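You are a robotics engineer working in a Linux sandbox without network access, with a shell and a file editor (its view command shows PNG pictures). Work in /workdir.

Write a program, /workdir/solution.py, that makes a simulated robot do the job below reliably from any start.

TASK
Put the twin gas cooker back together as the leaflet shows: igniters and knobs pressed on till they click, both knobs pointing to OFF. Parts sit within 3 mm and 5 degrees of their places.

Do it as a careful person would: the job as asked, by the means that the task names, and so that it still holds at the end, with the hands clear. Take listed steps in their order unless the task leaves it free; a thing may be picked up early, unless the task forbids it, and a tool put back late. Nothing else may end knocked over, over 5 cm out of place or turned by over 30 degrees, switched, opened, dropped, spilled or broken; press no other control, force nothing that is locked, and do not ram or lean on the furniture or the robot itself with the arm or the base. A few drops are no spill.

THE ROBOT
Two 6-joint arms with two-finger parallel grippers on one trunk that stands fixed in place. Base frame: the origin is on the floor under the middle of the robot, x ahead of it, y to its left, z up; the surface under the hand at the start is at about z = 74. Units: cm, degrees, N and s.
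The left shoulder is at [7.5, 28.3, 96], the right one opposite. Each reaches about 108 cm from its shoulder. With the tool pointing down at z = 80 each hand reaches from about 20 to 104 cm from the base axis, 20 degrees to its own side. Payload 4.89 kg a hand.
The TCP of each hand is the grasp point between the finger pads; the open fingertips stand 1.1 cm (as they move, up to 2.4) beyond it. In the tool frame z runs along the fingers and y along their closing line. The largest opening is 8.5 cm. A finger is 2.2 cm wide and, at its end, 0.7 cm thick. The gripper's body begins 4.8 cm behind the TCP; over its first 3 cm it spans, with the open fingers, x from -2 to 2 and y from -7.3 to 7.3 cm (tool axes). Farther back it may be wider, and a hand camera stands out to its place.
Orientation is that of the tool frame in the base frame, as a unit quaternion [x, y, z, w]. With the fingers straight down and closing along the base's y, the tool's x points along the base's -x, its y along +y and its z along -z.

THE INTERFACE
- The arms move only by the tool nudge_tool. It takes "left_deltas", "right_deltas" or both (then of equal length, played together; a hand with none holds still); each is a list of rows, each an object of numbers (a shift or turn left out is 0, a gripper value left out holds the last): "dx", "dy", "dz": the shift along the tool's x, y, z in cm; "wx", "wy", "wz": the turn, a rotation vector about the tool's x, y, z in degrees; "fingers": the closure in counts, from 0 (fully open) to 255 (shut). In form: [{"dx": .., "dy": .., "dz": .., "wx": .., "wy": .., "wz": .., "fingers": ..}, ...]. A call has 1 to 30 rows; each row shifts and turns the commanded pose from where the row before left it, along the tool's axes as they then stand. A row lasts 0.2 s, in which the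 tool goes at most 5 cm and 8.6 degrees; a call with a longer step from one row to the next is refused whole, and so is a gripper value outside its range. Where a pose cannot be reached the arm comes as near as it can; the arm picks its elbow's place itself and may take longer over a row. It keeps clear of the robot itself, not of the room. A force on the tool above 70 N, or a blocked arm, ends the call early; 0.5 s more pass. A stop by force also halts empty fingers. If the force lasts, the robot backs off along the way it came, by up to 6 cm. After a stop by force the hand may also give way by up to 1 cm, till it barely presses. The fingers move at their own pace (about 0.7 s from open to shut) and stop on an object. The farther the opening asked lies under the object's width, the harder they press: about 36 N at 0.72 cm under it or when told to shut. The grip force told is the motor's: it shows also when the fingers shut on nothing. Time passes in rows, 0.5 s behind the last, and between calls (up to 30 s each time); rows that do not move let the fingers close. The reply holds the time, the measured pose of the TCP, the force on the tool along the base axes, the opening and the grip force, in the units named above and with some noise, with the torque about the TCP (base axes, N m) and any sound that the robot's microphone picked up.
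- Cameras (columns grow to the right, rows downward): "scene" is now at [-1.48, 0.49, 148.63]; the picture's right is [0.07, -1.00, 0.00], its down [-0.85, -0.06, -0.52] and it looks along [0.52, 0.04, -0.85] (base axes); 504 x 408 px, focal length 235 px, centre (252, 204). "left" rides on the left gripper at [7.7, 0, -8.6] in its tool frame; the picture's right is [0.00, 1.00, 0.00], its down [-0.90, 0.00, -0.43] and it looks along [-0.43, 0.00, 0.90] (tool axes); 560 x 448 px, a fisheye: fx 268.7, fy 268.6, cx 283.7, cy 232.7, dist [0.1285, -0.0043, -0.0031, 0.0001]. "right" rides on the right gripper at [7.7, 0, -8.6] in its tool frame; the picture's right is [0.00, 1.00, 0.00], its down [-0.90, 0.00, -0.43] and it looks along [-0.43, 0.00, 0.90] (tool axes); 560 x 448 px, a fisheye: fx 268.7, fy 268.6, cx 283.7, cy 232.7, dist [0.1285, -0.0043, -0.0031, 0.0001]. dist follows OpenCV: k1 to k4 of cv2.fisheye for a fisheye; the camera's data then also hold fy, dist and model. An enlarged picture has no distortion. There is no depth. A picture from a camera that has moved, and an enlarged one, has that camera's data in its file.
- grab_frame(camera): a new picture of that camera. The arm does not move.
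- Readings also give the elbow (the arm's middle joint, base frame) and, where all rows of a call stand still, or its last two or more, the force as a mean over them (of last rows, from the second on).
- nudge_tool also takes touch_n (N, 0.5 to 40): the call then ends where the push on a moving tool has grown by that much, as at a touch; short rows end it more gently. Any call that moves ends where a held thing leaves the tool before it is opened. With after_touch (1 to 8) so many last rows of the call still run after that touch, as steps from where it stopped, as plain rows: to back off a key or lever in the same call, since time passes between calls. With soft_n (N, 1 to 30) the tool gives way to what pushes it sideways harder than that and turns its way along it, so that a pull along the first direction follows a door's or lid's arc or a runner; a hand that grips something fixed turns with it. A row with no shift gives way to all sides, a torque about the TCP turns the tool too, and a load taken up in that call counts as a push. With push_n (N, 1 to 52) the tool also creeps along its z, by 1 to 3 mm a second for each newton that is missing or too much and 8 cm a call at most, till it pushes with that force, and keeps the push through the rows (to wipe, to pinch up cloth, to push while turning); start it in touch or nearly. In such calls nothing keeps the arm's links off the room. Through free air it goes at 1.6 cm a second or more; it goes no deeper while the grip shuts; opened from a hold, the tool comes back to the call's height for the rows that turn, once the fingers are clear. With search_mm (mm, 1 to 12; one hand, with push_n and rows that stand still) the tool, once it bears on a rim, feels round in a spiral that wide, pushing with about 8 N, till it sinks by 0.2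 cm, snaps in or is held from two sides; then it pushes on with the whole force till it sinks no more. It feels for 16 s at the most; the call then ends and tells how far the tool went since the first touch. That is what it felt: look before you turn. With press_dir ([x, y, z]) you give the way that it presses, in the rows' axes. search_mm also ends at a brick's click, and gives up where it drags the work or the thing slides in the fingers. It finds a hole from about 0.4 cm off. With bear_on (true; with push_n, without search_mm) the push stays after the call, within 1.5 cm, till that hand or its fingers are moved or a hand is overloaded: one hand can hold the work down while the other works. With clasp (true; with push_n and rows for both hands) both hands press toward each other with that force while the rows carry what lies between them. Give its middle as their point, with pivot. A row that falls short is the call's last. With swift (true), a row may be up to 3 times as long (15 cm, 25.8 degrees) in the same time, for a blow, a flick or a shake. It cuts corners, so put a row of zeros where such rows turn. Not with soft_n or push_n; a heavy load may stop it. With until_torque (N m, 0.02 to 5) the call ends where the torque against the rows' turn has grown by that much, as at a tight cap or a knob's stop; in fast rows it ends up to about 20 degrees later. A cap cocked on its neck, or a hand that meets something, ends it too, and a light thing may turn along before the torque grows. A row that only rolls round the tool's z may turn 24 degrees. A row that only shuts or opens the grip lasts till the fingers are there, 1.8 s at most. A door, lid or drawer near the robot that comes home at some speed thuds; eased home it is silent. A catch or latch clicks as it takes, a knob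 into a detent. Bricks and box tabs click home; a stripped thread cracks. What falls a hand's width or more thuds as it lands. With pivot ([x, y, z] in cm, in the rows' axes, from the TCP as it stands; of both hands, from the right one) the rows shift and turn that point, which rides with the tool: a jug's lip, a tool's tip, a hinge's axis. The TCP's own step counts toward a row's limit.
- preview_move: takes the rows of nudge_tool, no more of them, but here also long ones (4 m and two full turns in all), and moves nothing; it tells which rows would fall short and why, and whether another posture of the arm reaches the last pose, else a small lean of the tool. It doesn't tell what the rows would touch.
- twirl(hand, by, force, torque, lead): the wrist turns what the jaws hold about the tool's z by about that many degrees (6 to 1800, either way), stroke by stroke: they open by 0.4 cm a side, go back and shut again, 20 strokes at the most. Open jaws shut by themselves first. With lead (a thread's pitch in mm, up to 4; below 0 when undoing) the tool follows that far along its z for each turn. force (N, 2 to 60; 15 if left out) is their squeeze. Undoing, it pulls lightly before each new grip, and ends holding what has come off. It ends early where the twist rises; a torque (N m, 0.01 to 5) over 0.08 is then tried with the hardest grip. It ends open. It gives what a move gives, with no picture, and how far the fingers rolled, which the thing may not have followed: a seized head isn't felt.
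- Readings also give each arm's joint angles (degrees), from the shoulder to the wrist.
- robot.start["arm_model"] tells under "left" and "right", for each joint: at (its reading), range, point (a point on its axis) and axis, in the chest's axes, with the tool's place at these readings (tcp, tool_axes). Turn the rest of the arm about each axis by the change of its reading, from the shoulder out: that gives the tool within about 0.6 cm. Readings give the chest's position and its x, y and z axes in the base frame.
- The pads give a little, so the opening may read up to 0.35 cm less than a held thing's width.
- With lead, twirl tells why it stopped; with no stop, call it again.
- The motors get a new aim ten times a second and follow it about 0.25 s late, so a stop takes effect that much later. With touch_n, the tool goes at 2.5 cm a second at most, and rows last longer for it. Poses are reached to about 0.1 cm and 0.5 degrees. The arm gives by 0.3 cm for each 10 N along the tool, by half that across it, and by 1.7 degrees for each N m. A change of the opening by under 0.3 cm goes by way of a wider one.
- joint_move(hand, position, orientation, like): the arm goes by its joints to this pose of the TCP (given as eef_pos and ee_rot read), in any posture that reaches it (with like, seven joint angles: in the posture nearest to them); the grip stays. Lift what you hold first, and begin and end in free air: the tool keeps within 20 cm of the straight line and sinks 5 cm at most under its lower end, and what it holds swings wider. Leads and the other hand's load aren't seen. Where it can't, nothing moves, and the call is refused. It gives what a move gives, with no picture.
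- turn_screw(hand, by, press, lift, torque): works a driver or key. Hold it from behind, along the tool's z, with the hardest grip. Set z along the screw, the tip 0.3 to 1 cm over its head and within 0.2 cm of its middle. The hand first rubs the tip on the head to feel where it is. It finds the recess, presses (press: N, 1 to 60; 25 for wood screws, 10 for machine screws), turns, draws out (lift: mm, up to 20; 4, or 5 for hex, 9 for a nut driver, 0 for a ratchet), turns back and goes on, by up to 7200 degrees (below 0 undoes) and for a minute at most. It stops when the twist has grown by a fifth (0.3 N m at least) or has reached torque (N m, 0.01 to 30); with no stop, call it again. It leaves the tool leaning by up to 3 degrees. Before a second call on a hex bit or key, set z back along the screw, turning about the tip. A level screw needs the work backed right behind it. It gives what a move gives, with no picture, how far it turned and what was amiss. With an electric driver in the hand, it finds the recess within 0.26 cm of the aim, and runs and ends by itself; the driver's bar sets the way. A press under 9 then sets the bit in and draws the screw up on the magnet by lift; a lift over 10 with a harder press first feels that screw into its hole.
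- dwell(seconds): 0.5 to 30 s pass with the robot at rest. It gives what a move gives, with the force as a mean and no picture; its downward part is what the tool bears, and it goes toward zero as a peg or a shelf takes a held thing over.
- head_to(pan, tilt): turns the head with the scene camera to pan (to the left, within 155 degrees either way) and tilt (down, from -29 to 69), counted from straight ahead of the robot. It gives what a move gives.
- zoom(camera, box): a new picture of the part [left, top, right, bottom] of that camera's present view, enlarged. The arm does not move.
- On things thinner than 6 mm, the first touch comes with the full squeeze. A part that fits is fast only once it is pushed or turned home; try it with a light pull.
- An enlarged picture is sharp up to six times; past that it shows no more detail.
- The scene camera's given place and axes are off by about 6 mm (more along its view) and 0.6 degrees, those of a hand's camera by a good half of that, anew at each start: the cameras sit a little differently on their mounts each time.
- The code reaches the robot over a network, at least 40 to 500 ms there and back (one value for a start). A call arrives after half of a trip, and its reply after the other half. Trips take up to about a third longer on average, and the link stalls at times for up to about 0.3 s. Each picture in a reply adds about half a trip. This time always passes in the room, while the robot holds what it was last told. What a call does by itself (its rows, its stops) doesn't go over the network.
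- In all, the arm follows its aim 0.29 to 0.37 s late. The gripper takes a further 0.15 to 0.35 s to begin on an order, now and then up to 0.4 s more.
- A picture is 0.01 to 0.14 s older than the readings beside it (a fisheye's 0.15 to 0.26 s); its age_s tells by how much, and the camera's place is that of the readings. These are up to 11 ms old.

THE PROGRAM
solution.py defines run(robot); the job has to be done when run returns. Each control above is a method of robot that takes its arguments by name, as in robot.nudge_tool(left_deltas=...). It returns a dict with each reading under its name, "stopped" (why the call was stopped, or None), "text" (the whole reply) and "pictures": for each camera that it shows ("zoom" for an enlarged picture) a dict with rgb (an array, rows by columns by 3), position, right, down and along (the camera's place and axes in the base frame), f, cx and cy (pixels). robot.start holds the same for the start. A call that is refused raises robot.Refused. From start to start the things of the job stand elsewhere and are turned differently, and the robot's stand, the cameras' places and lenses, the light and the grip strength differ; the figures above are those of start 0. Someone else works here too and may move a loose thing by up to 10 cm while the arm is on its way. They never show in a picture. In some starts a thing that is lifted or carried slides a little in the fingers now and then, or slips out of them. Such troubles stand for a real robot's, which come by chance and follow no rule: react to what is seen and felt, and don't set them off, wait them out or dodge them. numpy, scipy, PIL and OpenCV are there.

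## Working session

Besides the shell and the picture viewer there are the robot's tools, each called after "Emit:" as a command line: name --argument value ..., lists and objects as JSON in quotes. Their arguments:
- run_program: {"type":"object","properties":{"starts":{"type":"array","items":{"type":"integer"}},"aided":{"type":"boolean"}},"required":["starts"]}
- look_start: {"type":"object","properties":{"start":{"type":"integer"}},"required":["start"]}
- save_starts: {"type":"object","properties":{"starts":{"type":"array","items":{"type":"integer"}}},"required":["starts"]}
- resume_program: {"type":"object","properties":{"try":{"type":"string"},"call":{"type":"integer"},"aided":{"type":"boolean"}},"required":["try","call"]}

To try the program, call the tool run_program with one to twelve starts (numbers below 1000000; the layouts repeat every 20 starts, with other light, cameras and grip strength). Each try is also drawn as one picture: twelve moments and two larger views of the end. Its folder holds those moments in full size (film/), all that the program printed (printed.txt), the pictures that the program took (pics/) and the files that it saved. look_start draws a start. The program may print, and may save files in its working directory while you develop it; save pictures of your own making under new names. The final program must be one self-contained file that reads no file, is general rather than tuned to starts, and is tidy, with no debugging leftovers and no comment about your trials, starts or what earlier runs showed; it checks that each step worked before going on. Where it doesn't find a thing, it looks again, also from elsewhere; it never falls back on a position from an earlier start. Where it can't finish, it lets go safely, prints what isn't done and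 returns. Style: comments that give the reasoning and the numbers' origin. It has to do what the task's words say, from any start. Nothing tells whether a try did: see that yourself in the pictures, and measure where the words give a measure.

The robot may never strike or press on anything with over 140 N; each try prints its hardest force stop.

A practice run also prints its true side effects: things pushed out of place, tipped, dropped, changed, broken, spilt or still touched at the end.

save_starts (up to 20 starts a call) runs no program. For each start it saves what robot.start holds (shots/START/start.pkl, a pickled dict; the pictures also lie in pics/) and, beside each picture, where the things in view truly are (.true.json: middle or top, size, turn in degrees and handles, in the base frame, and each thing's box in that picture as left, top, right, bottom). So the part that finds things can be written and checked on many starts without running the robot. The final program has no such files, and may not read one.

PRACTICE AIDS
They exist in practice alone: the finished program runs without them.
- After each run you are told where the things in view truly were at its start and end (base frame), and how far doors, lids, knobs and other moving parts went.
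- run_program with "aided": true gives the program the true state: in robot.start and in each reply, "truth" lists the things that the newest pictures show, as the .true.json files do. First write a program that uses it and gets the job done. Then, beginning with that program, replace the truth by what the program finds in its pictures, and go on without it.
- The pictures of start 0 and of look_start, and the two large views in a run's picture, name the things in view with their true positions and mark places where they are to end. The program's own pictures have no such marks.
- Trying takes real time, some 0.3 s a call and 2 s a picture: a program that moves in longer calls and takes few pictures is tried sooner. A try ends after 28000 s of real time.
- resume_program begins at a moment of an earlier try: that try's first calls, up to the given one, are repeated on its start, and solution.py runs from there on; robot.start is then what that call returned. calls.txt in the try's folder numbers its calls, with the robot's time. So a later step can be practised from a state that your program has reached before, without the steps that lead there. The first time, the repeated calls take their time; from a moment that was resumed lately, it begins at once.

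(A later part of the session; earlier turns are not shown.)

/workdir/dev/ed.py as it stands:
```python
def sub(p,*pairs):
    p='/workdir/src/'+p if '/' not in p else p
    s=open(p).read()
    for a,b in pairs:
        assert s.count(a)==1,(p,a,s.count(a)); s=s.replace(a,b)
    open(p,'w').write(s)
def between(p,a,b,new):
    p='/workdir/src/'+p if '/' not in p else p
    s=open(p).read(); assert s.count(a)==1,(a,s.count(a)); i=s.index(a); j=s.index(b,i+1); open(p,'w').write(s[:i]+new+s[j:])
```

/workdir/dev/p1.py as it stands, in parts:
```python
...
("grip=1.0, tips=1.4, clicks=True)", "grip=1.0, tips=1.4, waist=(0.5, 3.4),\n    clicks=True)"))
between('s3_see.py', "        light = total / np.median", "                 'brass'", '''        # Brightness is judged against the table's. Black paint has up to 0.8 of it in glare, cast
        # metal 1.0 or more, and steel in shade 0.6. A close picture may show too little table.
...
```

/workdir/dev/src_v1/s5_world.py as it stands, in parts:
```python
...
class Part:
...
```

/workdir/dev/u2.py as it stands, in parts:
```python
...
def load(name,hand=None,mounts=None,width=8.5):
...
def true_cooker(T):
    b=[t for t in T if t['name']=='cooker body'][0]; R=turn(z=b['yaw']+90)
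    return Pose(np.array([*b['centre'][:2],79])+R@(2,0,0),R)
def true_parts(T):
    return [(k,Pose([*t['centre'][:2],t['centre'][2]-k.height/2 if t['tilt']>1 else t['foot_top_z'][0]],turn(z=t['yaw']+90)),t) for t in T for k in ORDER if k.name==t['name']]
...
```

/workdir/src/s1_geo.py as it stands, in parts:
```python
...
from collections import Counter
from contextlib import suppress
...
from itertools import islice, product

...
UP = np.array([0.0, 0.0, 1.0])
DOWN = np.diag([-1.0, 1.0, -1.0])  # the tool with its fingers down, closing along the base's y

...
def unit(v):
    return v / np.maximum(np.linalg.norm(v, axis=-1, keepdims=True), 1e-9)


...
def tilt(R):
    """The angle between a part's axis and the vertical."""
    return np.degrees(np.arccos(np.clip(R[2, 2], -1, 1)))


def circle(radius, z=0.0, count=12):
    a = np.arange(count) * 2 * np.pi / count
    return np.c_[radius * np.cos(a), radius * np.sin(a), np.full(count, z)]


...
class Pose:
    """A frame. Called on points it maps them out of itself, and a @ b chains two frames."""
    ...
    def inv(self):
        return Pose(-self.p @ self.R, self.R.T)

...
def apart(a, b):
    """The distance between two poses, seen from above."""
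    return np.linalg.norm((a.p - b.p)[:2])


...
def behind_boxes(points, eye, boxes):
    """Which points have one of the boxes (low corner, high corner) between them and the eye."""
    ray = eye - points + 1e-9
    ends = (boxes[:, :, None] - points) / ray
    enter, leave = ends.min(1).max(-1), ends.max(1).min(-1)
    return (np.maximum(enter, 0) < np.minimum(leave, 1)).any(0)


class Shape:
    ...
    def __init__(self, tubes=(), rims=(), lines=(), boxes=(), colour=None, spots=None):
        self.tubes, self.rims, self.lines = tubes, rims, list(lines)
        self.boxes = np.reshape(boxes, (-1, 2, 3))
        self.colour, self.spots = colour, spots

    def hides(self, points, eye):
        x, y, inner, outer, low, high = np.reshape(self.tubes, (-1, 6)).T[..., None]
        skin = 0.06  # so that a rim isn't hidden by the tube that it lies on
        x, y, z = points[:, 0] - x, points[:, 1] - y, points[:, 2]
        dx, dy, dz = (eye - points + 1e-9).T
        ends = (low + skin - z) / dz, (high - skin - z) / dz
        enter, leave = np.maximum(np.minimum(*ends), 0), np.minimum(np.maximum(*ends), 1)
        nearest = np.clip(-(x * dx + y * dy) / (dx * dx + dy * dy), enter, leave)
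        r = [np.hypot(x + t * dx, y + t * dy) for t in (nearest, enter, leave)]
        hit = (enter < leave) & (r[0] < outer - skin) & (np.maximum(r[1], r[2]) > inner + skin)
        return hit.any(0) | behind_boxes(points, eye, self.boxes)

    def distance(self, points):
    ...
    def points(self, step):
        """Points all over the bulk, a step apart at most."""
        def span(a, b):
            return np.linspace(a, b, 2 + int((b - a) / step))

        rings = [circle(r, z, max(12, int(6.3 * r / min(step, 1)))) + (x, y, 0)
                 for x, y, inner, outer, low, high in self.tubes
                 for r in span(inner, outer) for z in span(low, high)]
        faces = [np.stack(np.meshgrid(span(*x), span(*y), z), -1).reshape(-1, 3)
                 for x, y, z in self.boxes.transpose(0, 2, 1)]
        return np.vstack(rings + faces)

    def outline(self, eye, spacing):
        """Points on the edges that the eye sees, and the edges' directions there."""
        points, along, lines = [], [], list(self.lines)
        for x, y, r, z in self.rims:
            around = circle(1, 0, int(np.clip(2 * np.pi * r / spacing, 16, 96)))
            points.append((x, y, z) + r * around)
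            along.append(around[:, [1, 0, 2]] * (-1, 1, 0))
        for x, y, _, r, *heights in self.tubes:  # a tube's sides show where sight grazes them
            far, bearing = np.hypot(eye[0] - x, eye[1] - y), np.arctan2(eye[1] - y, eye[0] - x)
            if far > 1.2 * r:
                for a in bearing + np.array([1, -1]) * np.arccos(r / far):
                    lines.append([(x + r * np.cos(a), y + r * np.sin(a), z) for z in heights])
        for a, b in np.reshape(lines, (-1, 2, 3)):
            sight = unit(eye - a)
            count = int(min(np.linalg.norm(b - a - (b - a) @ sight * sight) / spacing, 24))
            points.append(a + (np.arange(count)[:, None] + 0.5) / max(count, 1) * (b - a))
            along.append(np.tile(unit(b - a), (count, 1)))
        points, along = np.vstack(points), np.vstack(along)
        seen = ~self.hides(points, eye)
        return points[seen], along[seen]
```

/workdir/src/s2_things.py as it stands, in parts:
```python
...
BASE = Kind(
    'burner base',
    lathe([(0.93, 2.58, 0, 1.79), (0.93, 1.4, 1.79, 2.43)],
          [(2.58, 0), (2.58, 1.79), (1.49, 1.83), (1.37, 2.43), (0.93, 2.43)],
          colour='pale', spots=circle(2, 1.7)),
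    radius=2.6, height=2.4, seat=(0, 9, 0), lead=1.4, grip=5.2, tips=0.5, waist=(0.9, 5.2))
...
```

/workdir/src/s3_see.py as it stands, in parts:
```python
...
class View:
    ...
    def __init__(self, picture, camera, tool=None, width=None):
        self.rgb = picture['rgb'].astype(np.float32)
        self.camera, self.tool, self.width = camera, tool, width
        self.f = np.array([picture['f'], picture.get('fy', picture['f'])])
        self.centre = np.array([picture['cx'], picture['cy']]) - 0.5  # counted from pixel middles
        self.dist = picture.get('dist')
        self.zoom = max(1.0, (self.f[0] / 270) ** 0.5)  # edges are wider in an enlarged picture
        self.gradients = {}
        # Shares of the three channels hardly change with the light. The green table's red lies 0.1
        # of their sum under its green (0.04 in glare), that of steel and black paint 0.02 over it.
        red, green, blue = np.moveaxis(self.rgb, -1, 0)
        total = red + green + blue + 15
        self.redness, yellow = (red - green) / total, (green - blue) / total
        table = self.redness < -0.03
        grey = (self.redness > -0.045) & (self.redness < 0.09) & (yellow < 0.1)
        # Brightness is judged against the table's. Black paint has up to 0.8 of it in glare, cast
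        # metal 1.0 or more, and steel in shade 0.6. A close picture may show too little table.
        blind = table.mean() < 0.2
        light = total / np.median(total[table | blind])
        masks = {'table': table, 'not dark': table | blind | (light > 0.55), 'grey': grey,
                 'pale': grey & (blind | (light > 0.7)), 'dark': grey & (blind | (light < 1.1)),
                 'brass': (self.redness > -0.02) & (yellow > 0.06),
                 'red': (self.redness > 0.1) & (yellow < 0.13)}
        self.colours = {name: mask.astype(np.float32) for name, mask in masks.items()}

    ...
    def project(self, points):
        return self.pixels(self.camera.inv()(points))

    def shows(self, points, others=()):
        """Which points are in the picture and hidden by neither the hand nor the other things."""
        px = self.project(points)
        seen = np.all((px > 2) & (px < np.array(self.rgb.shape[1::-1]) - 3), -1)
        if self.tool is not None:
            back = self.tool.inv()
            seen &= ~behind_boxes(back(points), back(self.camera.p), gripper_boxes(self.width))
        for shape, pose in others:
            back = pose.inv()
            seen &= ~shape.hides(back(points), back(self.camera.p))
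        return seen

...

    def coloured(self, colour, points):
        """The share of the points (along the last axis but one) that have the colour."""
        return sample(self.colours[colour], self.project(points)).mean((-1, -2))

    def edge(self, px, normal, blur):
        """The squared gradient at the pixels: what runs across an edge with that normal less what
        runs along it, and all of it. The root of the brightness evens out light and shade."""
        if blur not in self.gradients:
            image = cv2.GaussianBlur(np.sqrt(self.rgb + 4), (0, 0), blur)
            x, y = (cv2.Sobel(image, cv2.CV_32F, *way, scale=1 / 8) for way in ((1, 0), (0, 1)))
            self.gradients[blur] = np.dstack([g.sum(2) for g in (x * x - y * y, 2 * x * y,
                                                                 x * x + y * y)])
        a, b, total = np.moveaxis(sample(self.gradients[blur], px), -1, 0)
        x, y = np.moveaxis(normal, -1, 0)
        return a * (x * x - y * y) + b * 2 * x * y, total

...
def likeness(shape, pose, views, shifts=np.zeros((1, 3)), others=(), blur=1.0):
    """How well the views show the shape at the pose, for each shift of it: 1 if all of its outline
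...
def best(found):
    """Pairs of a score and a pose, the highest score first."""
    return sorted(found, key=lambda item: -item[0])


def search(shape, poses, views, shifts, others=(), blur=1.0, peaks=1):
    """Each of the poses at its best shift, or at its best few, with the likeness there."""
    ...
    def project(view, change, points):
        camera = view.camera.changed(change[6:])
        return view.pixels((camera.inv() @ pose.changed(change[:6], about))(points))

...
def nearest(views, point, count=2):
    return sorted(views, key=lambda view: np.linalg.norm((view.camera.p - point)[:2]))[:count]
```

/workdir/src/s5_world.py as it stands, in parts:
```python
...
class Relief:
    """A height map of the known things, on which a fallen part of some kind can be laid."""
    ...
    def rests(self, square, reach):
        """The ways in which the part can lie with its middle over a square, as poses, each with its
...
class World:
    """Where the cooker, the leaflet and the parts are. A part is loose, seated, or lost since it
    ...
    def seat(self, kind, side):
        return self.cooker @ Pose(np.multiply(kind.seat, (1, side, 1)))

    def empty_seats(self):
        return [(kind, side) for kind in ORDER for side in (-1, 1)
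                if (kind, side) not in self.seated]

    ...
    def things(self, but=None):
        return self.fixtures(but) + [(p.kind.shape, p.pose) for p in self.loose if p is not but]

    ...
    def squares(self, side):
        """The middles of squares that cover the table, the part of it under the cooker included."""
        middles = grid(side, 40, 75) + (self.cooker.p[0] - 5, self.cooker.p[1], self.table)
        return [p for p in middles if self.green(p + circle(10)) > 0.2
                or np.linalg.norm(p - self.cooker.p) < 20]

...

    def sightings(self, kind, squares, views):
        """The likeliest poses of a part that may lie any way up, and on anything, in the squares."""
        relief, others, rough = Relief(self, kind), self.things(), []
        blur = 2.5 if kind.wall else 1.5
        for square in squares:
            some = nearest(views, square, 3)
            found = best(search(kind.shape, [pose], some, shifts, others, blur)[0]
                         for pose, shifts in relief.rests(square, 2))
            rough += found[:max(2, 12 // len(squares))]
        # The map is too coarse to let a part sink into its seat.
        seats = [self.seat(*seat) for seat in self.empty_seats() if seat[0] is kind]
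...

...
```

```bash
        poses = [pose for _, pose in best(rough)[:12]] + [
            seat for seat in seats if any(apart(seat, Pose(square)) < 3 for square in squares)]
        return best(self.polish(kind, pose, nearest(views, pose.p, 3), others) for pose in poses)

    def polish(self, kind, pose, views, others):
        """The exact pose of a fallen part. Lying level is believed unless a tilt fits better."""
        angle, reach = (2.5, 0.45) if kind.wall else (5, 0.3)
        turned = [pose.turned(*angle * way[:2], about=kind.middle) for way in grid(1, 1, 1)]
        rough = search(kind.shape, turned, views, grid(0.15, reach, reach, 0.45), others)[:3]
        found = [settle(kind, near, views, (0.2, 0.2, 0.2, angle, angle), others, kind.middle)
                 for _, near in rough]
        if tilt(pose.R) < 1:
            score, level = self.locate(kind, pose, views, 0.5, others)
            found.append((score + 0.03, level))
        return best(found)[0]


E
cat > p2.py <<'E'
from ed import *
between('s6_job.py', "TABLE = 74.0", "def hover(kind):", '''TABLE = 74.0  # as told; the hand cameras then measure it
ATTEMPTS = 10  # for each seat
# Where the hands look over the table from, in the cooker's frame, each on its own side.
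LOOKOUTS = [[(-1, 36, 31)], [(-22, 22, 22), (-22, 48, 24)], [(8, 44, 22), (-26, 0, 22)]]
# Angles between the fingers and a part's axis, for a part that can't be taken straight.
SLANTS = (0, 25, -25, 45, -45, 70, -70, 95, -95, 120, -120, 135, -135)


@dataclass
class Plan:
    """An arm, the part's pose in its tool frame and its width between the pads, how far it is
    leaned on the way, and its frame at both ends."""
    arm: Arm
    grasp: Pose
    width: float
    lean: float
    source: Pose = None
    target: Pose = None

    def tool(self, pose, lean=0):
        return leaned(pose, self.grasp, lean) @ self.grasp.inv()


def grasps(kind, slant):
    """The tool's poses on a part, with the width between the pads. Aslant, the pads hold it near
    one of their corners, which would else dip under it."""
    for side in (1, -1) if kind.wall else (0,):
        if slant:
            height, width = kind.waist
            waist = Pose((0, side * kind.wall, height), turn(y=slant) @ DOWN)
            for corner in (0.75, -0.75):
                yield waist @ Pose((corner, 0, 0.3 - tip_depth(width))), width
        else:
            for flip in (0, 180) if kind is KNOB else (0,):
                yield Pose((0, side * kind.wall, kind.tips + tip_depth(kind.grip)),
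                           turn(z=flip) @ DOWN), kind.grip


def spun(poses):
    return [pose.turned(z=yaw) for pose in poses for yaw in range(-180, 180, 15)]


def tipped(kind, pose, slant):
    """A part set down as nearly upright as a tool at that slant to it can get. Beyond 48 degrees
    from the vertical the hand's camera would meet the table."""
    new = pose.turned(y=np.clip(slant, -48, 48) - slant)
    return new.raised(pose.p[2] - new(kind.shape.points(3))[:, 2].min())


def leaned(pose, grasp, angle, on_table=False):
    """A pan lifted on its pinched side, while the far side rests on the guard's rim or the table."""
    side = np.sign(grasp.inv().p[1])
    new = pose.turned(x=side * angle, about=np.array([0, -6.5 * side, 0.7]))
    far = [(0, -6.3 * side, 0), (0, -8 * side, 0.7)]  # the corners of its foot and of its floor
    return new.raised(pose(far)[:, 2].min() - new(far)[:, 2].min()) if on_table else new


def leaning(arm):
    """How far the pinched side of the load is lifted."""
    return np.degrees(np.arcsin(arm.load.R[2, 1])) * np.sign(arm.grasp.inv().p[1])


''')
between('s6_job.py', "    def aimed(self", "    def study_grasp", '''    def lookout(self, arm, x, y, z):
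        return Pose(self.world.cooker([x, y * arm.side, z]), turn(y=10) @ DOWN)

    def over_cooker(self, distance, yaw=0, roll=0, y=0):
        """The tool pose whose camera looks at the cooker, between its burners and its spindles."""
        cooker = self.world.cooker
        return aimed(cooker([-6, y, 0]), distance, cooker.R @ turn(z=yaw) @ turn(x=roll))

    def views_from(self, arm, poses, most=None):
        """Pictures from those of the poses that the arm can take."""
        views = []
        for pose in poses:
            if (len(views) != most and arm.reaches(pose)
                    and self.world.clearance(pose(hand_points(8.5))) > 3):
                self.park(self.other(arm))
                if arm.can_follow([pose]):
                    self.travel(arm, pose, opening=8.5)
                    views.append(arm.look())
        return views

    def views_of(self, point, distance):
        """Three pictures of a point from different sides. Near its base an arm has to lean out."""
        turns = [turn(y=pitch) @ turn(z=yaw) for pitch in (0, 30) for yaw in (-70, 0, 70, 140, -140)]
        poses, views = [aimed(point, distance, R) for R in turns], []
        for arm in sorted(self.arms, key=lambda arm: -arm.side * point[1]):
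            views += self.views_from(arm, poses, 3 - len(views))
        return views

    def look_round(self, places):
        """Adds views of the table from the places; the first of all also show the burners."""
        world, first = self.world, not self.world.views
        for arm in self.arms:
            poses = [self.lookout(arm, *place) for place in places]
            world.views += self.views_from(arm, poses + first * [self.over_cooker(27, y=9 * arm.side)])

    def calibrate(self):
        """Measures the cooker, and how each hand camera sits on its mount, from the same pictures.
        Turning the hand tells the two apart, and rolling it to the sides gives the height."""
        world, cookers = self.world, []
        spread = (0.5, 0.5, 0.3, 0, 0, 1.5, 0.25, 0.25, 0.45, 0.3, 0.3, 0.3)  # the mounts' as told
        for arm in self.arms:
            arm.mount = np.zeros(6)
            poses = [self.over_cooker(22, yaw, roll) for yaw in (-70, 70) for roll in (-25, 25)]
            views = self.views_from(arm, [self.over_cooker(30), *poses[:2], self.over_cooker(19),
                                          *poses[2:], self.lookout(arm, *LOOKOUTS[0][0])])
            turned = [world.cooker.turned(z=a) for a in range(-3, 4)]
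            cooker = search(COOKER, turned, views[:1], grid(0.25, 10, 10), blur=1.5)[0][1]
            cooker, change = align(cooker, views)
            arm.adjust(change, views)
            # The plain marks can be drawn in from afar; the rings' close rims would be mixed up.
            for shape, reaches in ((MARKS, (10, 8, 6, 4, 3, 2, 2)), (COOKER, (2, 1.5, 1.5))):
                cooker, change = refine(shape, cooker, views, spread, reaches=reaches)
                arm.adjust(change, views)
            dev(f'cal {arm.name} n={len(views)} {likeness(COOKER, cooker, views)[0]:.2f} mount {arm.mount.round(2)} {dev_cooker(arm, cooker)}')  #DEV
            if len(views) < 3 or likeness(COOKER, cooker, views)[0] < 0.75:  # a true fit has 0.9
                raise Setback(f'the {arm.name} camera could not be set right on the cooker')
            cookers.append(cooker)
        if apart(*cookers) > 0.3:
            raise Setback('the two hands see the cooker in different places')
        cooker = blend(*cookers, 0.5)
        world.leaflet = cooker @ world.cooker.inv() @ world.leaflet  # the head's error is common
        world.cooker = cooker

    def survey(self):
        """Finds the parts on the table, looking from more places while some are missing."""
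        for places in LOOKOUTS:
            self.look_round(places)
            self.world.find_parts()
            dev_found(self)  #DEV
            if not self.world.lost:
                return

    def review(self):
        """Checks that everything is where it should be, and seeks what isn't."""
        world = self.world
        world.views = []
        self.look_round(LOOKOUTS[0])
        world.follow_cooker(world.views)
        world.check_loose()
        for _ in range(2):  # a lost part may hide a seat, and a seated one may have been knocked out
            for part in sorted(world.lost, key=lambda part: -part.kind.radius):
                self.seek(part)
            if world.lost:
                return
            world.check_seats()

    def seek(self, lost):
        """Looks for a part round where it was lost, then all over the table. What seems to be it
        is believed only after a close look from three sides."""
        world, kind = self.world, lost.kind
        views = self.views_of(np.r_[lost.middle[:2], world.cooker.p[2]], 30)
        for reach in (16, np.inf):  # it slips up to 12 cm before the arm stops, or is moved by 10
            if reach > 16 and len(world.views) <= 4:
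                self.look_round(LOOKOUTS[1] + LOOKOUTS[2])
            disc = np.vstack([circle(r) for r in np.arange(0.5, kind.radius + 3)])
            squares = [p for p in world.squares(4)
                       if apart(Pose(p), lost.pose) < reach and world.green(p + disc) < 0.99]
            tried = []
            for score, pose in world.sightings(kind, squares, views + world.views):
                middle = pose(kind.middle)
                if score > 0.3 and len(tried) < 3 and all(apart(pose, old) > 2 for old in tried):
                    tried.append(pose)
                    dev(f'sighted {kind.name} {score:.2f} {middle.round(1)} {dev_part(self.arms, kind, pose)}', True)  #DEV
                    near = self.views_of(middle, 17 + 1.2 * kind.radius)
                    score, pose = world.sightings(kind, [middle], near)[0]
                    dev(f'inspected {kind.name} {score:.2f} n={len(near)} {pose(kind.middle).round(1)} {dev_part(self.arms, kind, pose)}', True)  #DEV
                    if score > SURE + 0.1:
                        world.lost.remove(lost)
                        return world.enter(Part(kind, pose, lost.clicked))

''')
sub('s6_job.py', ("def hover(kind):", '''def aimed(point, distance, R):
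    """The tool pose, turned by R from straight down, whose camera looks at the point."""
    return Pose(point - R @ DOWN @ LENS([0, 0, distance]), R @ DOWN)


def hover(kind):'''),
("arm.held.shape.surface()", "arm.held.shape.points(3)"))
sub('s4_arm.py', ("    def look(self, at=None):", '''    def adjust(self, change, views):
        """Corrects the camera's place on its mount, also for the views already taken."""
        self.mount = self.mount + change
        for view in views:
            view.camera = (view.tool @ LENS).changed(self.mount)

    def look(self, at=None):'''))
s=open('/workdir/src/s6_job.py').read(); i=s.index("    def plan(self, part, target")
s=s[:i]+'''    # ---- planning

    def plan(self, part, targets, slants=(0,), carry=True):
        """The arm and grasp with the most room and the easiest reach at both ends, or None."""
        kind, plans = part.kind, []
        for arm, slant in product(self.arms, slants):
            # Level, the pan's 3.9 N on a 7.8 cm lever would prise the fingers open. They hold
            # about 0.8 N cm for each newton of grip, so it is leaned till the lever is that short.
            lean = np.degrees(np.arccos(min(0.8 * arm.strength / (3.9 * kind.wall), 1))
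                              ) if kind is PAN and carry else 0
            by_bar = kind is KNOB and not slant  # all else is round, and can be taken at any yaw
            for tool, width in grasps(kind, slant):
                plan = Plan(arm, tool.inv(), width, lean)
                sources = self.stances(part, plan, [part.pose] if by_bar else spun([part.pose]), 1.6)
                if sources:
                    goals = [tipped(kind, pose, slant)
                             for pose in (targets if by_bar and slants == (0,) else spun(targets))]
                    plans += [(a + b - lean / 100 - tilt(goal.R) / 40,
                               replace(plan, source=source, target=goal)) for (a, source), (b, goal)
                              in product(sources, self.stances(part, plan, goals, 0.9))]
        for _, plan in islice(best(plans), 40):
            self.park(self.other(plan.arm))
            start, end = plan.tool(plan.source, plan.lean), plan.tool(plan.target, plan.lean)
            grip, release = plan.tool(plan.source), plan.tool(plan.target)
            if plan.arm.can_follow([grip.back(8), grip, start, start.raised(12), end.raised(5), end,
                                    release, release.back(6)]):
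                return plan
        return None

    def stances(self, part, plan, frames, opening):
        """The four best of the frames at which the hand can hold the part, each with its merit."""
        arm, hand, found = plan.arm, hand_points(plan.width + opening), []
        for frame in frames:
            tools = [plan.tool(frame, lean) for lean in sorted({0, plan.lean})]
            slope = 180 - tilt(tools[0].R)
            points = np.vstack([tool(hand) for tool in tools])
            if (slope < 62 and points[:, 2].min() > self.world.table - 0.1
                    and all(map(arm.reaches, tools))):
                room = self.world.clearance(points, part)
                strain = max(abs(arm.roll(tool)) / 300 + abs(arm.stretch(tool) - 55) / 100
                             for tool in tools)
                if room > 0.02:
                    found.append((min(room, 1.5) - strain - slope / 60, frame))
        return best(found)[:4]

    def handy_spots(self, part, sliding=False):
        """Free places on the table where one of the arms has an easy reach."""
        world, body = self.world, part.kind.shape.points(3) + 0.3 * UP

        def handy(spot):
            way = [blend(part.pose, spot, t)(body) for t in np.linspace(0.1, 1, 12) if sliding]
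            return (36 < min(np.linalg.norm(spot.p[:2] - arm.base) for arm in self.arms) < 72
                    and all(world.clearance(points, part) > 0.5 for points in way))

        return list(islice(filter(handy, world.free_spots(part)), 10))

    # ---- handling

    def approach(self, part, plan):
        """Looks at the part from just above; tells whether it is where the plan has it."""
        arm, kind, world = plan.arm, part.kind, self.world
        self.travel(arm, plan.tool(plan.source).back(hover(kind)), opening=plan.width + 1.6)
        score, pose = world.locate(kind, plan.source, [arm.look_at(kind, plan.source)], 1.2,
                                   world.things(but=part))
        dev(f'close {kind.name} {score:.2f} moved {apart(pose, plan.source):.2f} {dev_part(arm, kind, pose)}')  #DEV
        if score < SURE:
            raise Setback(f'the {kind.name} is not where it was seen', part)
        part.pose = pose
        if plan.width != KNOB.grip:  # the yaw of a round grip is the plan's to choose
            pose = pose.turned(z=heading(pose.R.T @ plan.source.R))
        near = apart(pose, plan.source) < 1 and np.linalg.norm(rotvec(pose.R.T @ plan.source.R)) < 12
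        plan.source = pose
        return near

    def grip(self, part, plan):
        arm, kind, world = plan.arm, part.kind, self.world
        tool = plan.tool(plan.source)
        arm.move(tool.back(hover(kind) - 3))
        if arm.move(tool, pace=0.5, touch_n=5) and np.linalg.norm(arm.tool.p - tool.p) > 0.2:
            arm.move(tool, pace=0.5, touch_n=5)  # near the robot's body it lands less well
        if np.linalg.norm(arm.tool.p - tool.p) > 0.6:
            raise Setback(f'the fingers could not get down to the {kind.name}', part)
        arm.set_fingers(0)
        if not max(plan.width - 0.4, 0.1) < arm.width < plan.width + 0.4:  # the pads give 0.35 cm
            raise Setback(f'the fingers missed the {kind.name}', part)
        if kind.wall:  # any piece of a wall feels the same, and pinching it swings the part round
            score, plan.source = world.locate(kind, plan.source, [arm.look()], 1.2,
                                              world.things(but=part))
            dev(f'gripped {score:.2f} {dev_part(arm, kind, plan.source)}')  #DEV
            if score < SURE:
                raise Setback(f'the {kind.name} is not in the fingers as it should be', part)
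        arm.held, arm.grasp, arm.clicked = kind, arm.tool.inv() @ plan.source, False
        world.loose.remove(part)
        if plan.lean:  # as the pads take the pan's weight, it will sag by 5.5 degrees
            pinch = arm.grasp.inv()([0, 0, tip_depth(plan.width) - 0.6])
            arm.grasp = arm.grasp.turned(x=5.5 * np.sign(pinch[1]), about=pinch)

    def lift(self, plan, start):
        """Takes the load off what it rests on, leaning it first if it is to be leaned."""
        arm = plan.arm
        more = max(plan.lean - leaning(start, arm.grasp), 0) if plan.lean else 0
        arc = [leaned(start, arm.grasp, angle, on_table=True)
               for angle in np.linspace(0, more, 1 + int(np.ceil(more / 6)))]
        if not arm.move(*arc, arc[-1].raised(2), pace=1.5):
            raise Setback(f'the {arm.held.name} could not be lifted')
        if plan.lean:
            self.study_grasp(arm)

    def lower(self, plan, target, on_table):
        """Brings the load down till it touches, levelling it on the way if it leans; tells whether
        it got level. A gap under the leaning pan is worth less the steeper it stands."""
        arm = plan.arm
        if not plan.lean:
            arm.move(target.raised(arm.held.lead + 0.4))
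        else:
            for gap in (0.3, 0.7, 1.2):
                angles = np.arange(np.clip(leaning(arm.load, arm.grasp), 1, plan.lean), 0, -6)
                arc = [leaned(target, arm.grasp, angle, on_table)
                       .raised(gap / np.cos(np.radians(angle))) for angle in angles]
                if arm.move(*arc, pace=1.0, touch_n=10):
                    break
                dev(f'ARC TOUCH gap {gap} at {leaning(arm.load, arm.grasp):.0f}', True)  #DEV
            else:
                return False
        arm.move(target.raised(-0.4), pace=0.3, touch_n=3)
        return True

'''+s[s.index("    def push_home"):s.index("    def release(")]+'''    def release(self, plan, target):
        """Opens just enough to clear the neighbours, draws back, and sees where the part stands."""
        arm, kind = plan.arm, plan.arm.held
        arm.send([{'dz': 0.0}] * 3, soft_n=1)  # a strained hand would flick the part as it opens
        arm.let_go(plan.width + 0.9)
        part = Part(kind, target, arm.clicked)
        arm.move(arm.tool.back(hover(kind)))
        if tilt(target.R) > 5:
            raise Setback(f'the {kind.name} has been tipped toward its foot', part)
        score, pose = self.world.locate(kind, target, [arm.look_at(kind, target)], 0.8,
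                                        self.world.things())
        dev(f'released {kind.name} {score:.2f} {dev_part(arm, kind, pose)}')  #DEV
        if score < SURE:
            raise Setback(f'the {kind.name} is not where it was let go', part)
        return replace(part, pose=pose)

    def set_down(self, plan, target):
        """Carries the load to a place on the table and leaves it there."""
        arm = plan.arm
        self.travel(arm, leaned(target, arm.grasp, plan.lean, True).raised(arm.held.lead + 2))
        self.lower(plan, target, on_table=True)
        self.world.enter(self.release(plan, target))

    def restand(self, part):
        """Stands a part that can't go to its seat as it is on a handy place of the table, or at
        least turns it toward upright. A pan that stands on the table is slid."""
        world, kind = self.world, part.kind
        sliding = kind is PAN and world.stands(part)
        plan = self.plan(part, self.handy_spots(part, sliding), SLANTS, carry=not sliding)
        if not plan:  # a neighbour may be in the fingers' way
            near = [p for p in world.loose
                    if p is not part and apart(p.pose, part.pose) < p.kind.radius + kind.radius + 3]
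            world.loose.remove(part)
            for other in near:
                with suppress(Setback):
                    pass
            raise Setback(f'no hand can take the {kind.name}', part)
        dev(f'RESTAND {kind.name} {plan.arm.name} tilt {tilt(plan.source.R):.0f}->{tilt(plan.target.R):.0f} tool {180 - tilt(plan.tool(plan.source).R):.0f}->{180 - tilt(plan.tool(plan.target).R):.0f} to {plan.target.p.round(0)}', True)  #DEV
        if not self.approach(part, plan):
            return
        self.grip(part, plan)
        if sliding:
            plan.arm.move(plan.source.raised(0.4), plan.target.raised(0.4), pace=1.5)
            self.lower(plan, plan.target, on_table=True)
            world.enter(self.release(plan, plan.target))
        else:
            self.lift(plan, plan.source)
            self.set_down(plan, plan.target)

    def insert(self, plan, kind, side):
        """Takes the load to its seat and pushes it home; returns the seat's pose if it went in."""
        world, arm = self.world, plan.arm
        spin = world.seat(kind, side).inv() @ plan.target
        for _ in range(3):
            over = leaned(world.seat(kind, side) @ spin, arm.grasp, plan.lean).raised(kind.lead + 3)
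            self.travel(arm, over)
            self.study_grasp(arm)
            world.follow_cooker([arm.look()], [(kind.shape, arm.load)])
            seat = world.seat(kind, side) @ spin
            if apart(leaned(seat, arm.grasp, plan.lean), over) < 1:
                if self.lower(plan, seat, on_table=False) and self.push_home(arm, seat):
                    return seat
                dev(f'RETRY {kind.name} {dev_part(arm, kind, arm.load)}', True)  #DEV
                self.lift(plan, arm.load)
        raise Setback(f'the {kind.name} would not go in')

    def install(self, kind, side, slack):
        """One attempt at filling a seat. What has fallen is cleared away first, from the top."""
        world = self.world
        fallen = [part for part in world.loose if not world.stands(part)]
        parts = [part for part in world.loose if part.kind is kind]
        if fallen:
            part = max(fallen, key=lambda part: part.pose(part.kind.shape.points(3))[:, 2].max())
        elif parts:
            part = max(parts, key=lambda part: side * part.pose.p[1])
        else:
            raise Setback(f'no {kind.name} is to be seen')
        plan = part.kind is kind and self.plan(part, [world.seat(kind, side)])
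        if not plan:
            return self.restand(part)
        dev(f'== {kind.name} {side} {plan.arm.name} yaws {heading(plan.source.R):.0f} {heading(plan.target.R):.0f} lean {plan.lean:.0f}')  #DEV
        if not self.approach(part, plan):
            return
        self.grip(part, plan)
        try:
            self.lift(plan, plan.source)
            seat = self.insert(plan, kind, side)
        except Setback:
            if plan.arm.held:
                for _, spot in self.stances(part, plan, spun(self.handy_spots(part)), 0.9)[:1]:
                    self.set_down(plan, spot)
            raise
        part = self.release(plan, seat)
        world.enter(part, slack)
        dev(f"{'end' if (kind, side) in world.seated else 'NOT SEATED'} {kind.name} {(world.seat(kind, side).inv() @ part.pose).p.round(2)} {tilt(part.pose.R):.1f} {heading(world.cooker.R.T @ part.pose.R):.1f} clicked {part.clicked}", (kind, side) not in world.seated)  #DEV

    def back_off(self):
        """Leaves whatever is held on what lies under it, and lifts both hands out of the work."""
        for arm in self.arms:
            if arm.held:
                self.world.lose(Part(arm.held, arm.load))
                with suppress(Setback):
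                    arm.move(arm.load.raised(self.world.table - arm.load.p[2]), pace=0.5, touch_n=3)
            if arm.held or arm.reading('gripper_force') > 5:
                arm.let_go(arm.width + 1)
            rise = self.world.table + 20 - arm.tool.p[2]
            if rise > 0:
                drawn = arm.tool.back(min(rise, 3))
                arm.move(drawn, drawn.raised(rise), pace=2.5)

    def prepare(self):
        for arm in self.arms:
            arm.set_fingers(0)
            arm.strength = arm.reading('gripper_force')
        dev(f'grip {[arm.strength for arm in self.arms]}', True)  #DEV
        for last in (False, False, True):
            try:
                self.find_cooker()
                self.calibrate()
                return self.survey()
            except Setback as setback:
                if last:
                    raise
                print(f'Looking again: {setback}.')

    def assemble(self):
        world, attempts = self.world, Counter()
        doubtful = bool(world.lost)
        while attempts[None] < 3 * ATTEMPTS:
            try:
                if doubtful or not world.empty_seats():  # the finished cooker is looked over too
                    self.review()
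                    doubtful = False
                if not world.empty_seats():
                    return
                seat = world.empty_seats()[0]
                attempts[seat] += 1
                if attempts[seat] > ATTEMPTS:
                    return
                # A part that looks a little off is set anew; if it stays so, the measure is off.
                self.install(*seat, slack=0.24 if attempts[seat] < 3 else 0.3)
            except Setback as setback:
                print(f'Looking again: {setback}.')
                dev(f'SETBACK {setback}')  #DEV
                if setback.lost:
                    world.lose(setback.lost)
                attempts[None] += 1
                self.back_off()
                doubtful = True


'''+s[s.index("def run(robot)"):].replace("        job.assemble()","        job.prepare()\n        job.assemble()")
s=s.replace('''def leaning(arm):
    """How far the pinched side of the load is lifted."""
    return np.degrees(np.arcsin(arm.load.R[2, 1])) * np.sign(arm.grasp.inv().p[1])''','''def leaning(pose, grasp):
    """How far a pan's pinched side is lifted."""
    return np.degrees(np.arcsin(pose.R[2, 1])) * np.sign(grasp.inv().p[1])''')
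open('/workdir/src/s6_job.py','w').write(s)
sub('s1_geo.py',("from dataclasses import dataclass","from dataclasses import dataclass, replace"))
between('s6_job.py',"    def restand(self, part):","        dev(f'RESTAND",'''    def restand(self, part):
        """Stands a part that can't go to its seat as it is on a handy place of the table, or at
        least turns it toward upright. A pan that stands on the table is slid. If no hand can get
        at the part, a neighbour is moved out of the way instead."""
        world, stuck = self.world, part
        near = [p for p in world.loose if p is not stuck
                and apart(p.pose, stuck.pose) < p.kind.radius + stuck.kind.radius + 3]
        for part in [stuck] + near:
            kind, sliding = part.kind, part.kind is PAN and world.stands(part)
            plan = self.plan(part, self.handy_spots(part, sliding), SLANTS, carry=not sliding)
            if plan:
                break
        else:
            raise Setback(f'no hand can take the {stuck.kind.name}', stuck)
''')
E
python3 p2.py && python3 - <<'E'
from ed import *
sub('/workdir/dev/devlog.py',("ATTEMPTS = 3\n","ATTEMPTS = 6\n"),
("""    ts = [t for t in arm.reply.get('truth') or [] if t['name'] == kind.name]""","""    ts = [t for T in (_truth[-3:] if isinstance(arm, list) else [arm.reply.get('truth') or []]) for t in T if t['name'] == kind.name]"""),
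("if len(w.loose) != len(w.empty_seats()): dev('MISSING %d of %d' % (len(w.empty_seats()) - len(w.loose), len(w.empty_seats())), True)","if w.lost: dev('MISSING %s' % [p.kind.name for p in w.lost], True)"))
E
cd .. && ./build.sh dev && cd dev && time python3 mock.py 0 slipcap lyingigniter
```

```text
1579 solution.py
grip [22, 22]
   [event] lyingigniter
stop ['move', 'travel'] the held thing left the tool
Looking again: the spark igniter slipped out of the fingers.
sighted spark igniter 0.68 [ 55.7 -24.8  77.4] err [  6.68 -13.18   2.7 ] tilt 153.1/89 z [74.8]
inspected spark igniter 0.55 n=3 [ 56.2 -25.1  76.6] err [  7.22 -13.44   1.82] tilt 148.9/89 z [74.8]
RESTAND burner base right tilt 0->0 tool 0->0 to [ 60. -25.  74.]
RESTAND spark igniter right tilt 149->47 tool 59->48 to [ 51. -33.  75.]
Looking again: the spark igniter is not where it was seen.
sighted spark igniter 0.55 [ 60.2 -25.   76.5] err [ 11.21 -13.35   1.73] tilt 148.2/89 z [74.8]
inspected spark igniter 0.50 n=3 [ 60.4 -25.   76.5] err [ 11.35 -13.37   1.7 ] tilt 145.6/89 z [74.8]
sighted spark igniter 0.42 [ 57.9 -23.7  76.1] err [  8.92 -12.08   1.33] tilt 68.3/89 z [74.8]
inspected spark igniter 0.59 n=3 [ 60.3 -25.1  76.4] err [ 11.23 -13.46   1.62] tilt 145.7/89 z [74.8]
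RESTAND burner base right tilt 0->0 tool 0->0 to [ 60. -25.  74.]
RESTAND burner base right tilt 0->0 tool 0->0 to [ 60. -25.  74.]
RESTAND burner base right tilt 0->0 tool 0->0 to [ 60. -25.  74.]
Not done: the right spark igniter, the left spark igniter, the right burner base, the left burner base, the right flame ring, the left flame ring, the right burner cap, the left burner cap, the right wind guard, the left wind guard, the right crepe pan, the left crepe pan, the right gas knob, the left gas knob.
calls 107 sim 231 real 364 left events ['slipcap']
WRONG burner base [-20.4  28.1  -5. ] 1.2074182697257333e-06
WRONG flame ring [-1.2 26.4 -5. ] 1.2074182697257333e-06
WRONG burner cap [11.8 26.  -5. ] 0.0
WRONG wind guard [-19.   44.6  -5. ] 0.0
WRONG crepe pan [ 2.6 46.5 -5. ] 0.0
WRONG burner base [  5.82 -30.99  -5.  ] 1.4589290462454084e-05
WRONG flame ring [ -9.1 -30.5  -5. ] 8.537736462515939e-07
WRONG burner cap [-22.3 -24.6  -5. ] 8.537736462515939e-07
WRONG wind guard [  5.7 -46.2  -5. ] 0.0
WRONG crepe pan [-19.9 -46.3  -5. ] 0.0
WRONG spark igniter [-22.2  17.9  -5. ] 0.0
WRONG gas knob [-13.3  23.5  -5. ] 0.0
WRONG spark igniter [ -6.37 -16.34  -4.25] 89.99999999999999
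WRONG gas knob [-23.1 -10.3  -5. ] 0.0
real	6m4.458s
user	6m23.912s
sys	0m1.775s
```

```bash
cd /workdir/dev && python3 - <<'E'
from ed import *
sub('s3_see.py',
("""        self.gradients = {}
""","""        self.gradients, self.explained = {}, np.zeros(self.rgb.shape[:2], np.uint8)
"""),
("""    def coloured(self, colour, points):""",'''    def without(self, things):
        """A copy in which the edges of known things no longer count."""
        view = copy(self)
        view.gradients, view.explained = {}, self.explained.copy()
        for shape, pose in things:
            eye = pose.inv()(self.camera.p)
            points = pose(shape.outline(eye, np.linalg.norm(eye) / self.f[0], most=1000)[0])
            for x, y in self.project(points[self.shows(points, things)]):
                cv2.circle(view.explained, (round(x), round(y)), 2, 1, -1)
        return view

    def coloured(self, colour, points):'''),
("""            self.gradients[blur] = np.dstack([g.sum(2) for g in (x * x - y * y, 2 * x * y,
                                                                 x * x + y * y)])
""","""            a, b, total = (g.sum(2) for g in (x * x - y * y, 2 * x * y, x * x + y * y))
            self.gradients[blur] = np.dstack([a, b, total])
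            self.gradients[blur][self.explained > 0, :2] = 0
"""))
sub('s1_geo.py',("from contextlib import suppress\n","from contextlib import suppress\nfrom copy import copy\n"),
("def outline(self, eye, spacing):","def outline(self, eye, spacing, most=96):"),
("spacing, 16, 96)))","spacing, 16, most)))"),("/ spacing, 24))","/ spacing, most / 4))"))
E
grep -n "SETBACK\|pic " ../runs/016_start329/log.txt | sed -n 30,62p | tr -s ' ' | tr '\n' ';'
cat > u3.py <<'E'
from u2 import *
def dev(*a): pass
exec(compile(open('/workdir/src/s5_world.py').read(),'s5','exec'))
def world_of(views,skip):
    T={(t['name'],*t['centre']):t for v in views for t in v.truth or []}.values()
    ck=true_cooker(T); w=World(ck,ck@Pose((20,0,-5))); w.views=views; lost=[]
    for k,p,t in true_parts(T):
        if skip(k,p,t): lost.append((k,p,t))
        else: w.loose.append(Part(k,p))
    return w,lost
E
cat > t29.py <<'E'
from u3 import *
import cProfile,pstats
views=[load(f) for f in sorted(glob.glob('../runs/016_start329/0*_views_from_.png'))[-4:]]
w,lost=world_of(views,lambda k,p,t:k is BASE and p.p[2]>76)
print([(k.name,t['centre'],t['tilt']) for k,p,t in lost]); kind=BASE
sq=[p for p in w.squares(4) if np.linalg.norm((p-lost[-1][1].p)[:2]+(4,3))<16]; print(len(sq))
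pr=cProfile.Profile(); pr.enable()
r=w.sightings(kind,sq,views)
pr.disable(); pstats.Stats(pr).sort_stats('cumtime').print_stats(14)
for s,p in r: print('%.2f'%s,p(kind.middle),'%.0f'%tilt(p.R))
E
python3 t29.py | cut -c1-120 | grep -v '^$'
```

```text
127: pic 029_views_from_;130: pic 030_views_from_;132: pic 031_views_from_;150: pic 032_approach_;157:SETBACK the burner base slipped out of the fingers;162: pic 033_views_from_;164: pic 034_views_from_;167: pic 035_views_from_;169: pic 036_views_from_;186:SETBACK no hand can take the burner base;189: pic 037_views_from_;191: pic 038_views_from_;194: pic 039_views_from_;196: pic 040_views_from_;213:SETBACK no hand can take the burner base;216: pic 041_views_from_;218: pic 042_views_from_;221: pic 043_views_from_;223: pic 044_views_from_;240:SETBACK no hand can take the burner base;243: pic 045_views_from_;245: pic 046_views_from_;248: pic 047_views_from_;250: pic 048_views_from_;267:SETBACK no hand can take the burner base;270: pic 049_views_from_;272: pic 050_views_from_;275: pic 051_views_from_;277: pic 052_views_from_;294:SETBACK no hand can take the burner base;297: pic 053_views_from_;299: pic 054_views_from_;302: pic 055_views_from_;[('burner base', [39.5, -8.5, 80.3], 4)]
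48
         53516409 function calls (53450717 primitive calls) in 148.116 seconds
   Ordered by: cumulative time
   List reduced from 209 to 14 due to restriction <14>
   ncalls  tottime  percall  cumtime  percall filename:lineno(function)
        1    0.005    0.005  148.116  148.116 s5:207(sightings)
 57843/98    0.105    0.000  147.464    1.505 {built-in method builtins.sorted}
  7997/50    0.016    0.000  147.462    2.949 s3_see:143(best)
     7962    0.035    0.000  140.008    0.018 s5:213(<genexpr>)
     8151    4.041    0.000  138.573    0.017 s3_see:119(likeness)
     7932    0.161    0.000  138.130    0.017 s3_see:148(search)
    49346    4.237    0.000   92.141    0.002 s3_see:44(shows)
   765255   42.207    0.000   74.836    0.000 s1_geo:168(hides)
    25065    0.570    0.000   74.561    0.003 s3_see:56(outline)
   814601   10.583    0.000   24.942    0.000 s1_geo:150(behind_boxes)
    25065    5.525    0.000   20.737    0.001 s1_geo:200(outline)
   146331    0.332    0.000   14.806    0.000 s3_see:41(project)
  5301986   14.225    0.000   14.225    0.000 {method 'reduce' of 'numpy.ufunc' objects}
   150183    8.218    0.000   11.683    0.000 s3_see:32(pixels)
0.90 [39.38 -8.51 80.  ] 0
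0.90 [39.38 -8.51 80.  ] 0
0.87 [39.48 -8.65 80.  ] 0
0.83 [39.42 -8.48 79.61] 179
0.63 [39.3   0.15 81.2 ] 96
0.61 [39.32  0.86 81.07] 97
0.59 [39.2   2.11 81.85] 97
0.56 [37.57  0.54 80.31] 84
0.55 [37.67 -1.47 79.72] 85
0.54 [37.67 -1.43 79.69] 85
0.48 [39.4  -9.36 79.58] 172
0.45 [ 37.16 -13.35  76.13] 88
```

```bash
cd /workdir/dev && python3 - <<'E'
from ed import *
sub('s1_geo.py',
("""        self.colour, self.spots = colour, spots
""","""        self.colour, self.spots = colour, spots
        self.extent = np.linalg.norm(self.points(50), axis=1).max(initial=0)
"""),
("""        return hit.any(0) | behind_boxes(points, eye, self.boxes)
""","""        return hit.any(0) | (len(self.boxes) > 0 and behind_boxes(points, eye, self.boxes))
"""),
("return np.vstack(rings + faces)","return np.vstack([np.zeros((0, 3)), *rings, *faces])"))
sub('s3_see.py',
("""        for shape, pose in others:
            back = pose.inv()
            seen &= ~shape.hides(back(points), back(self.camera.p))
""","""        rays = unit(points - self.camera.p)
        for shape, pose in others:
            way = pose.p - self.camera.p
            if (rays @ way).max(initial=0) ** 2 > way @ way - shape.extent ** 2:  # a ray comes near
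                back = pose.inv()
                seen &= ~shape.hides(back(points), back(self.camera.p))
"""))
between('s5_world.py',"    def sightings(self","    def polish",'''    def sightings(self, kind, squares, views):
        """The likeliest poses of a part that may lie any way up, and on anything, in the squares."""
        relief, others, rough = Relief(self, kind), self.things(), []
        fresh = [view.without(others) for view in views]
        blur = 2.5 if kind.wall else 1.5
        for square in squares:
            some = nearest(fresh, square, 3)
            ways = best((likeness(kind.shape, pose, some[:1], shifts, blur=blur).max(), (pose, shifts))
                        for pose, shifts in relief.rests(square, 2))
            found = best(search(kind.shape, [pose], some, shifts, others, blur)[0]
                         for _, (pose, shifts) in ways[:max(8, 100 // len(squares))])
            rough += found[:max(2, 12 // len(squares))]
        found = [self.polish(kind, pose, nearest(fresh, pose.p, 3), others)
                 for _, pose in best(rough)[:12]]
        # The map is too coarse to let a part sink into its seat.
        seats = [self.seat(*seat) for seat in self.empty_seats() if seat[0] is kind]
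        return best(found + [self.polish(kind, seat, nearest(views, seat.p, 3), others) for seat in seats
                             if any(apart(seat, Pose(square)) < 3 for square in squares)])

''')
E
python3 t29.py | cut -c1-120 | grep -v '^$'
```

```text
[('burner base', [39.5, -8.5, 80.3], 4)]
48Traceback (most recent call last):
  File "/workdir/dev/t29.py", line 8, in <module>
    r=w.sightings(kind,sq,views)
  File "s5", line 210, in sightings
  File "s3_see", line 73, in without
  File "s1_geo", line 218, in outline
    return _nx.concatenate(arrs, 0, dtype=dtype, casting=casting)
           ~~~~~~~~~~~~~~~^^^^^^^^^^^^^^^^^^^^^^^^^^^^^^^^^^^^^^^
ValueError: need at least one array to concatenate
```

```bash
cd /workdir/dev && python3 - <<'E'
from ed import *
sub('s1_geo.py',("points, along, lines = [], [], list(self.lines)","points, along, lines = [NOTHING], [NOTHING], list(self.lines)"),
("np.vstack([np.zeros((0, 3)), *rings, *faces])","np.vstack([NOTHING, *rings, *faces])"),
("DOWN = np.diag","NOTHING = np.zeros((0, 3))  # no points at all\nDOWN = np.diag"))
E
python3 t29.py | cut -c1-120 | grep -v '^$'
```

```text
[('burner base', [39.5, -8.5, 80.3], 4)]
48
         10281641 function calls (10262815 primitive calls) in 39.752 seconds
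   Ordered by: cumulative time
   List reduced from 219 to 14 due to restriction <14>
   ncalls  tottime  percall  cumtime  percall filename:lineno(function)
        1    0.012    0.012   39.752   39.752 s5:207(sightings)
20730/2288    0.041    0.000   34.762    0.015 {built-in method builtins.sorted}
  512/128    0.001    0.000   34.757    0.272 s3_see:146(best)
     8504    2.137    0.000   30.167    0.004 s3_see:122(likeness)
     7962    0.047    0.000   28.989    0.004 s5:214(<genexpr>)
    10236    0.250    0.000   14.699    0.001 s3_see:59(outline)
    10296    2.696    0.000    9.701    0.001 s1_geo:202(outline)
    57879    0.153    0.000    8.164    0.000 s3_see:41(project)
      400    0.015    0.000    7.521    0.019 s3_see:151(search)
    19823    0.808    0.000    7.007    0.000 s3_see:44(shows)
     7962    5.157    0.001    6.616    0.001 s5:32(rests)
    61455    4.791    0.000    6.533    0.000 s3_see:32(pixels)
      432    0.002    0.000    5.421    0.013 s5:216(<genexpr>)
       12    0.001    0.000    4.280    0.357 s5:226(polish)
0.79 [39.37 -8.52 80.  ] 0
0.79 [39.38 -8.51 80.  ] 0
0.76 [39.42 -8.47 79.61] 179
0.50 [38.79  1.94 80.92] 95
0.45 [37.63 -1.39 80.49] 85
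0.45 [39.32 -9.37 79.58] 173
0.45 [39.45 -9.44 79.81] 167
0.45 [37.46  1.61 76.13] 84
0.42 [38.45 -1.52 80.93] 94
0.42 [38.89 -9.07 79.64] 160
0.40 [ 37.18 -13.32  76.12] 90
0.40 [ 37.08 -12.66  76.13] 85
```

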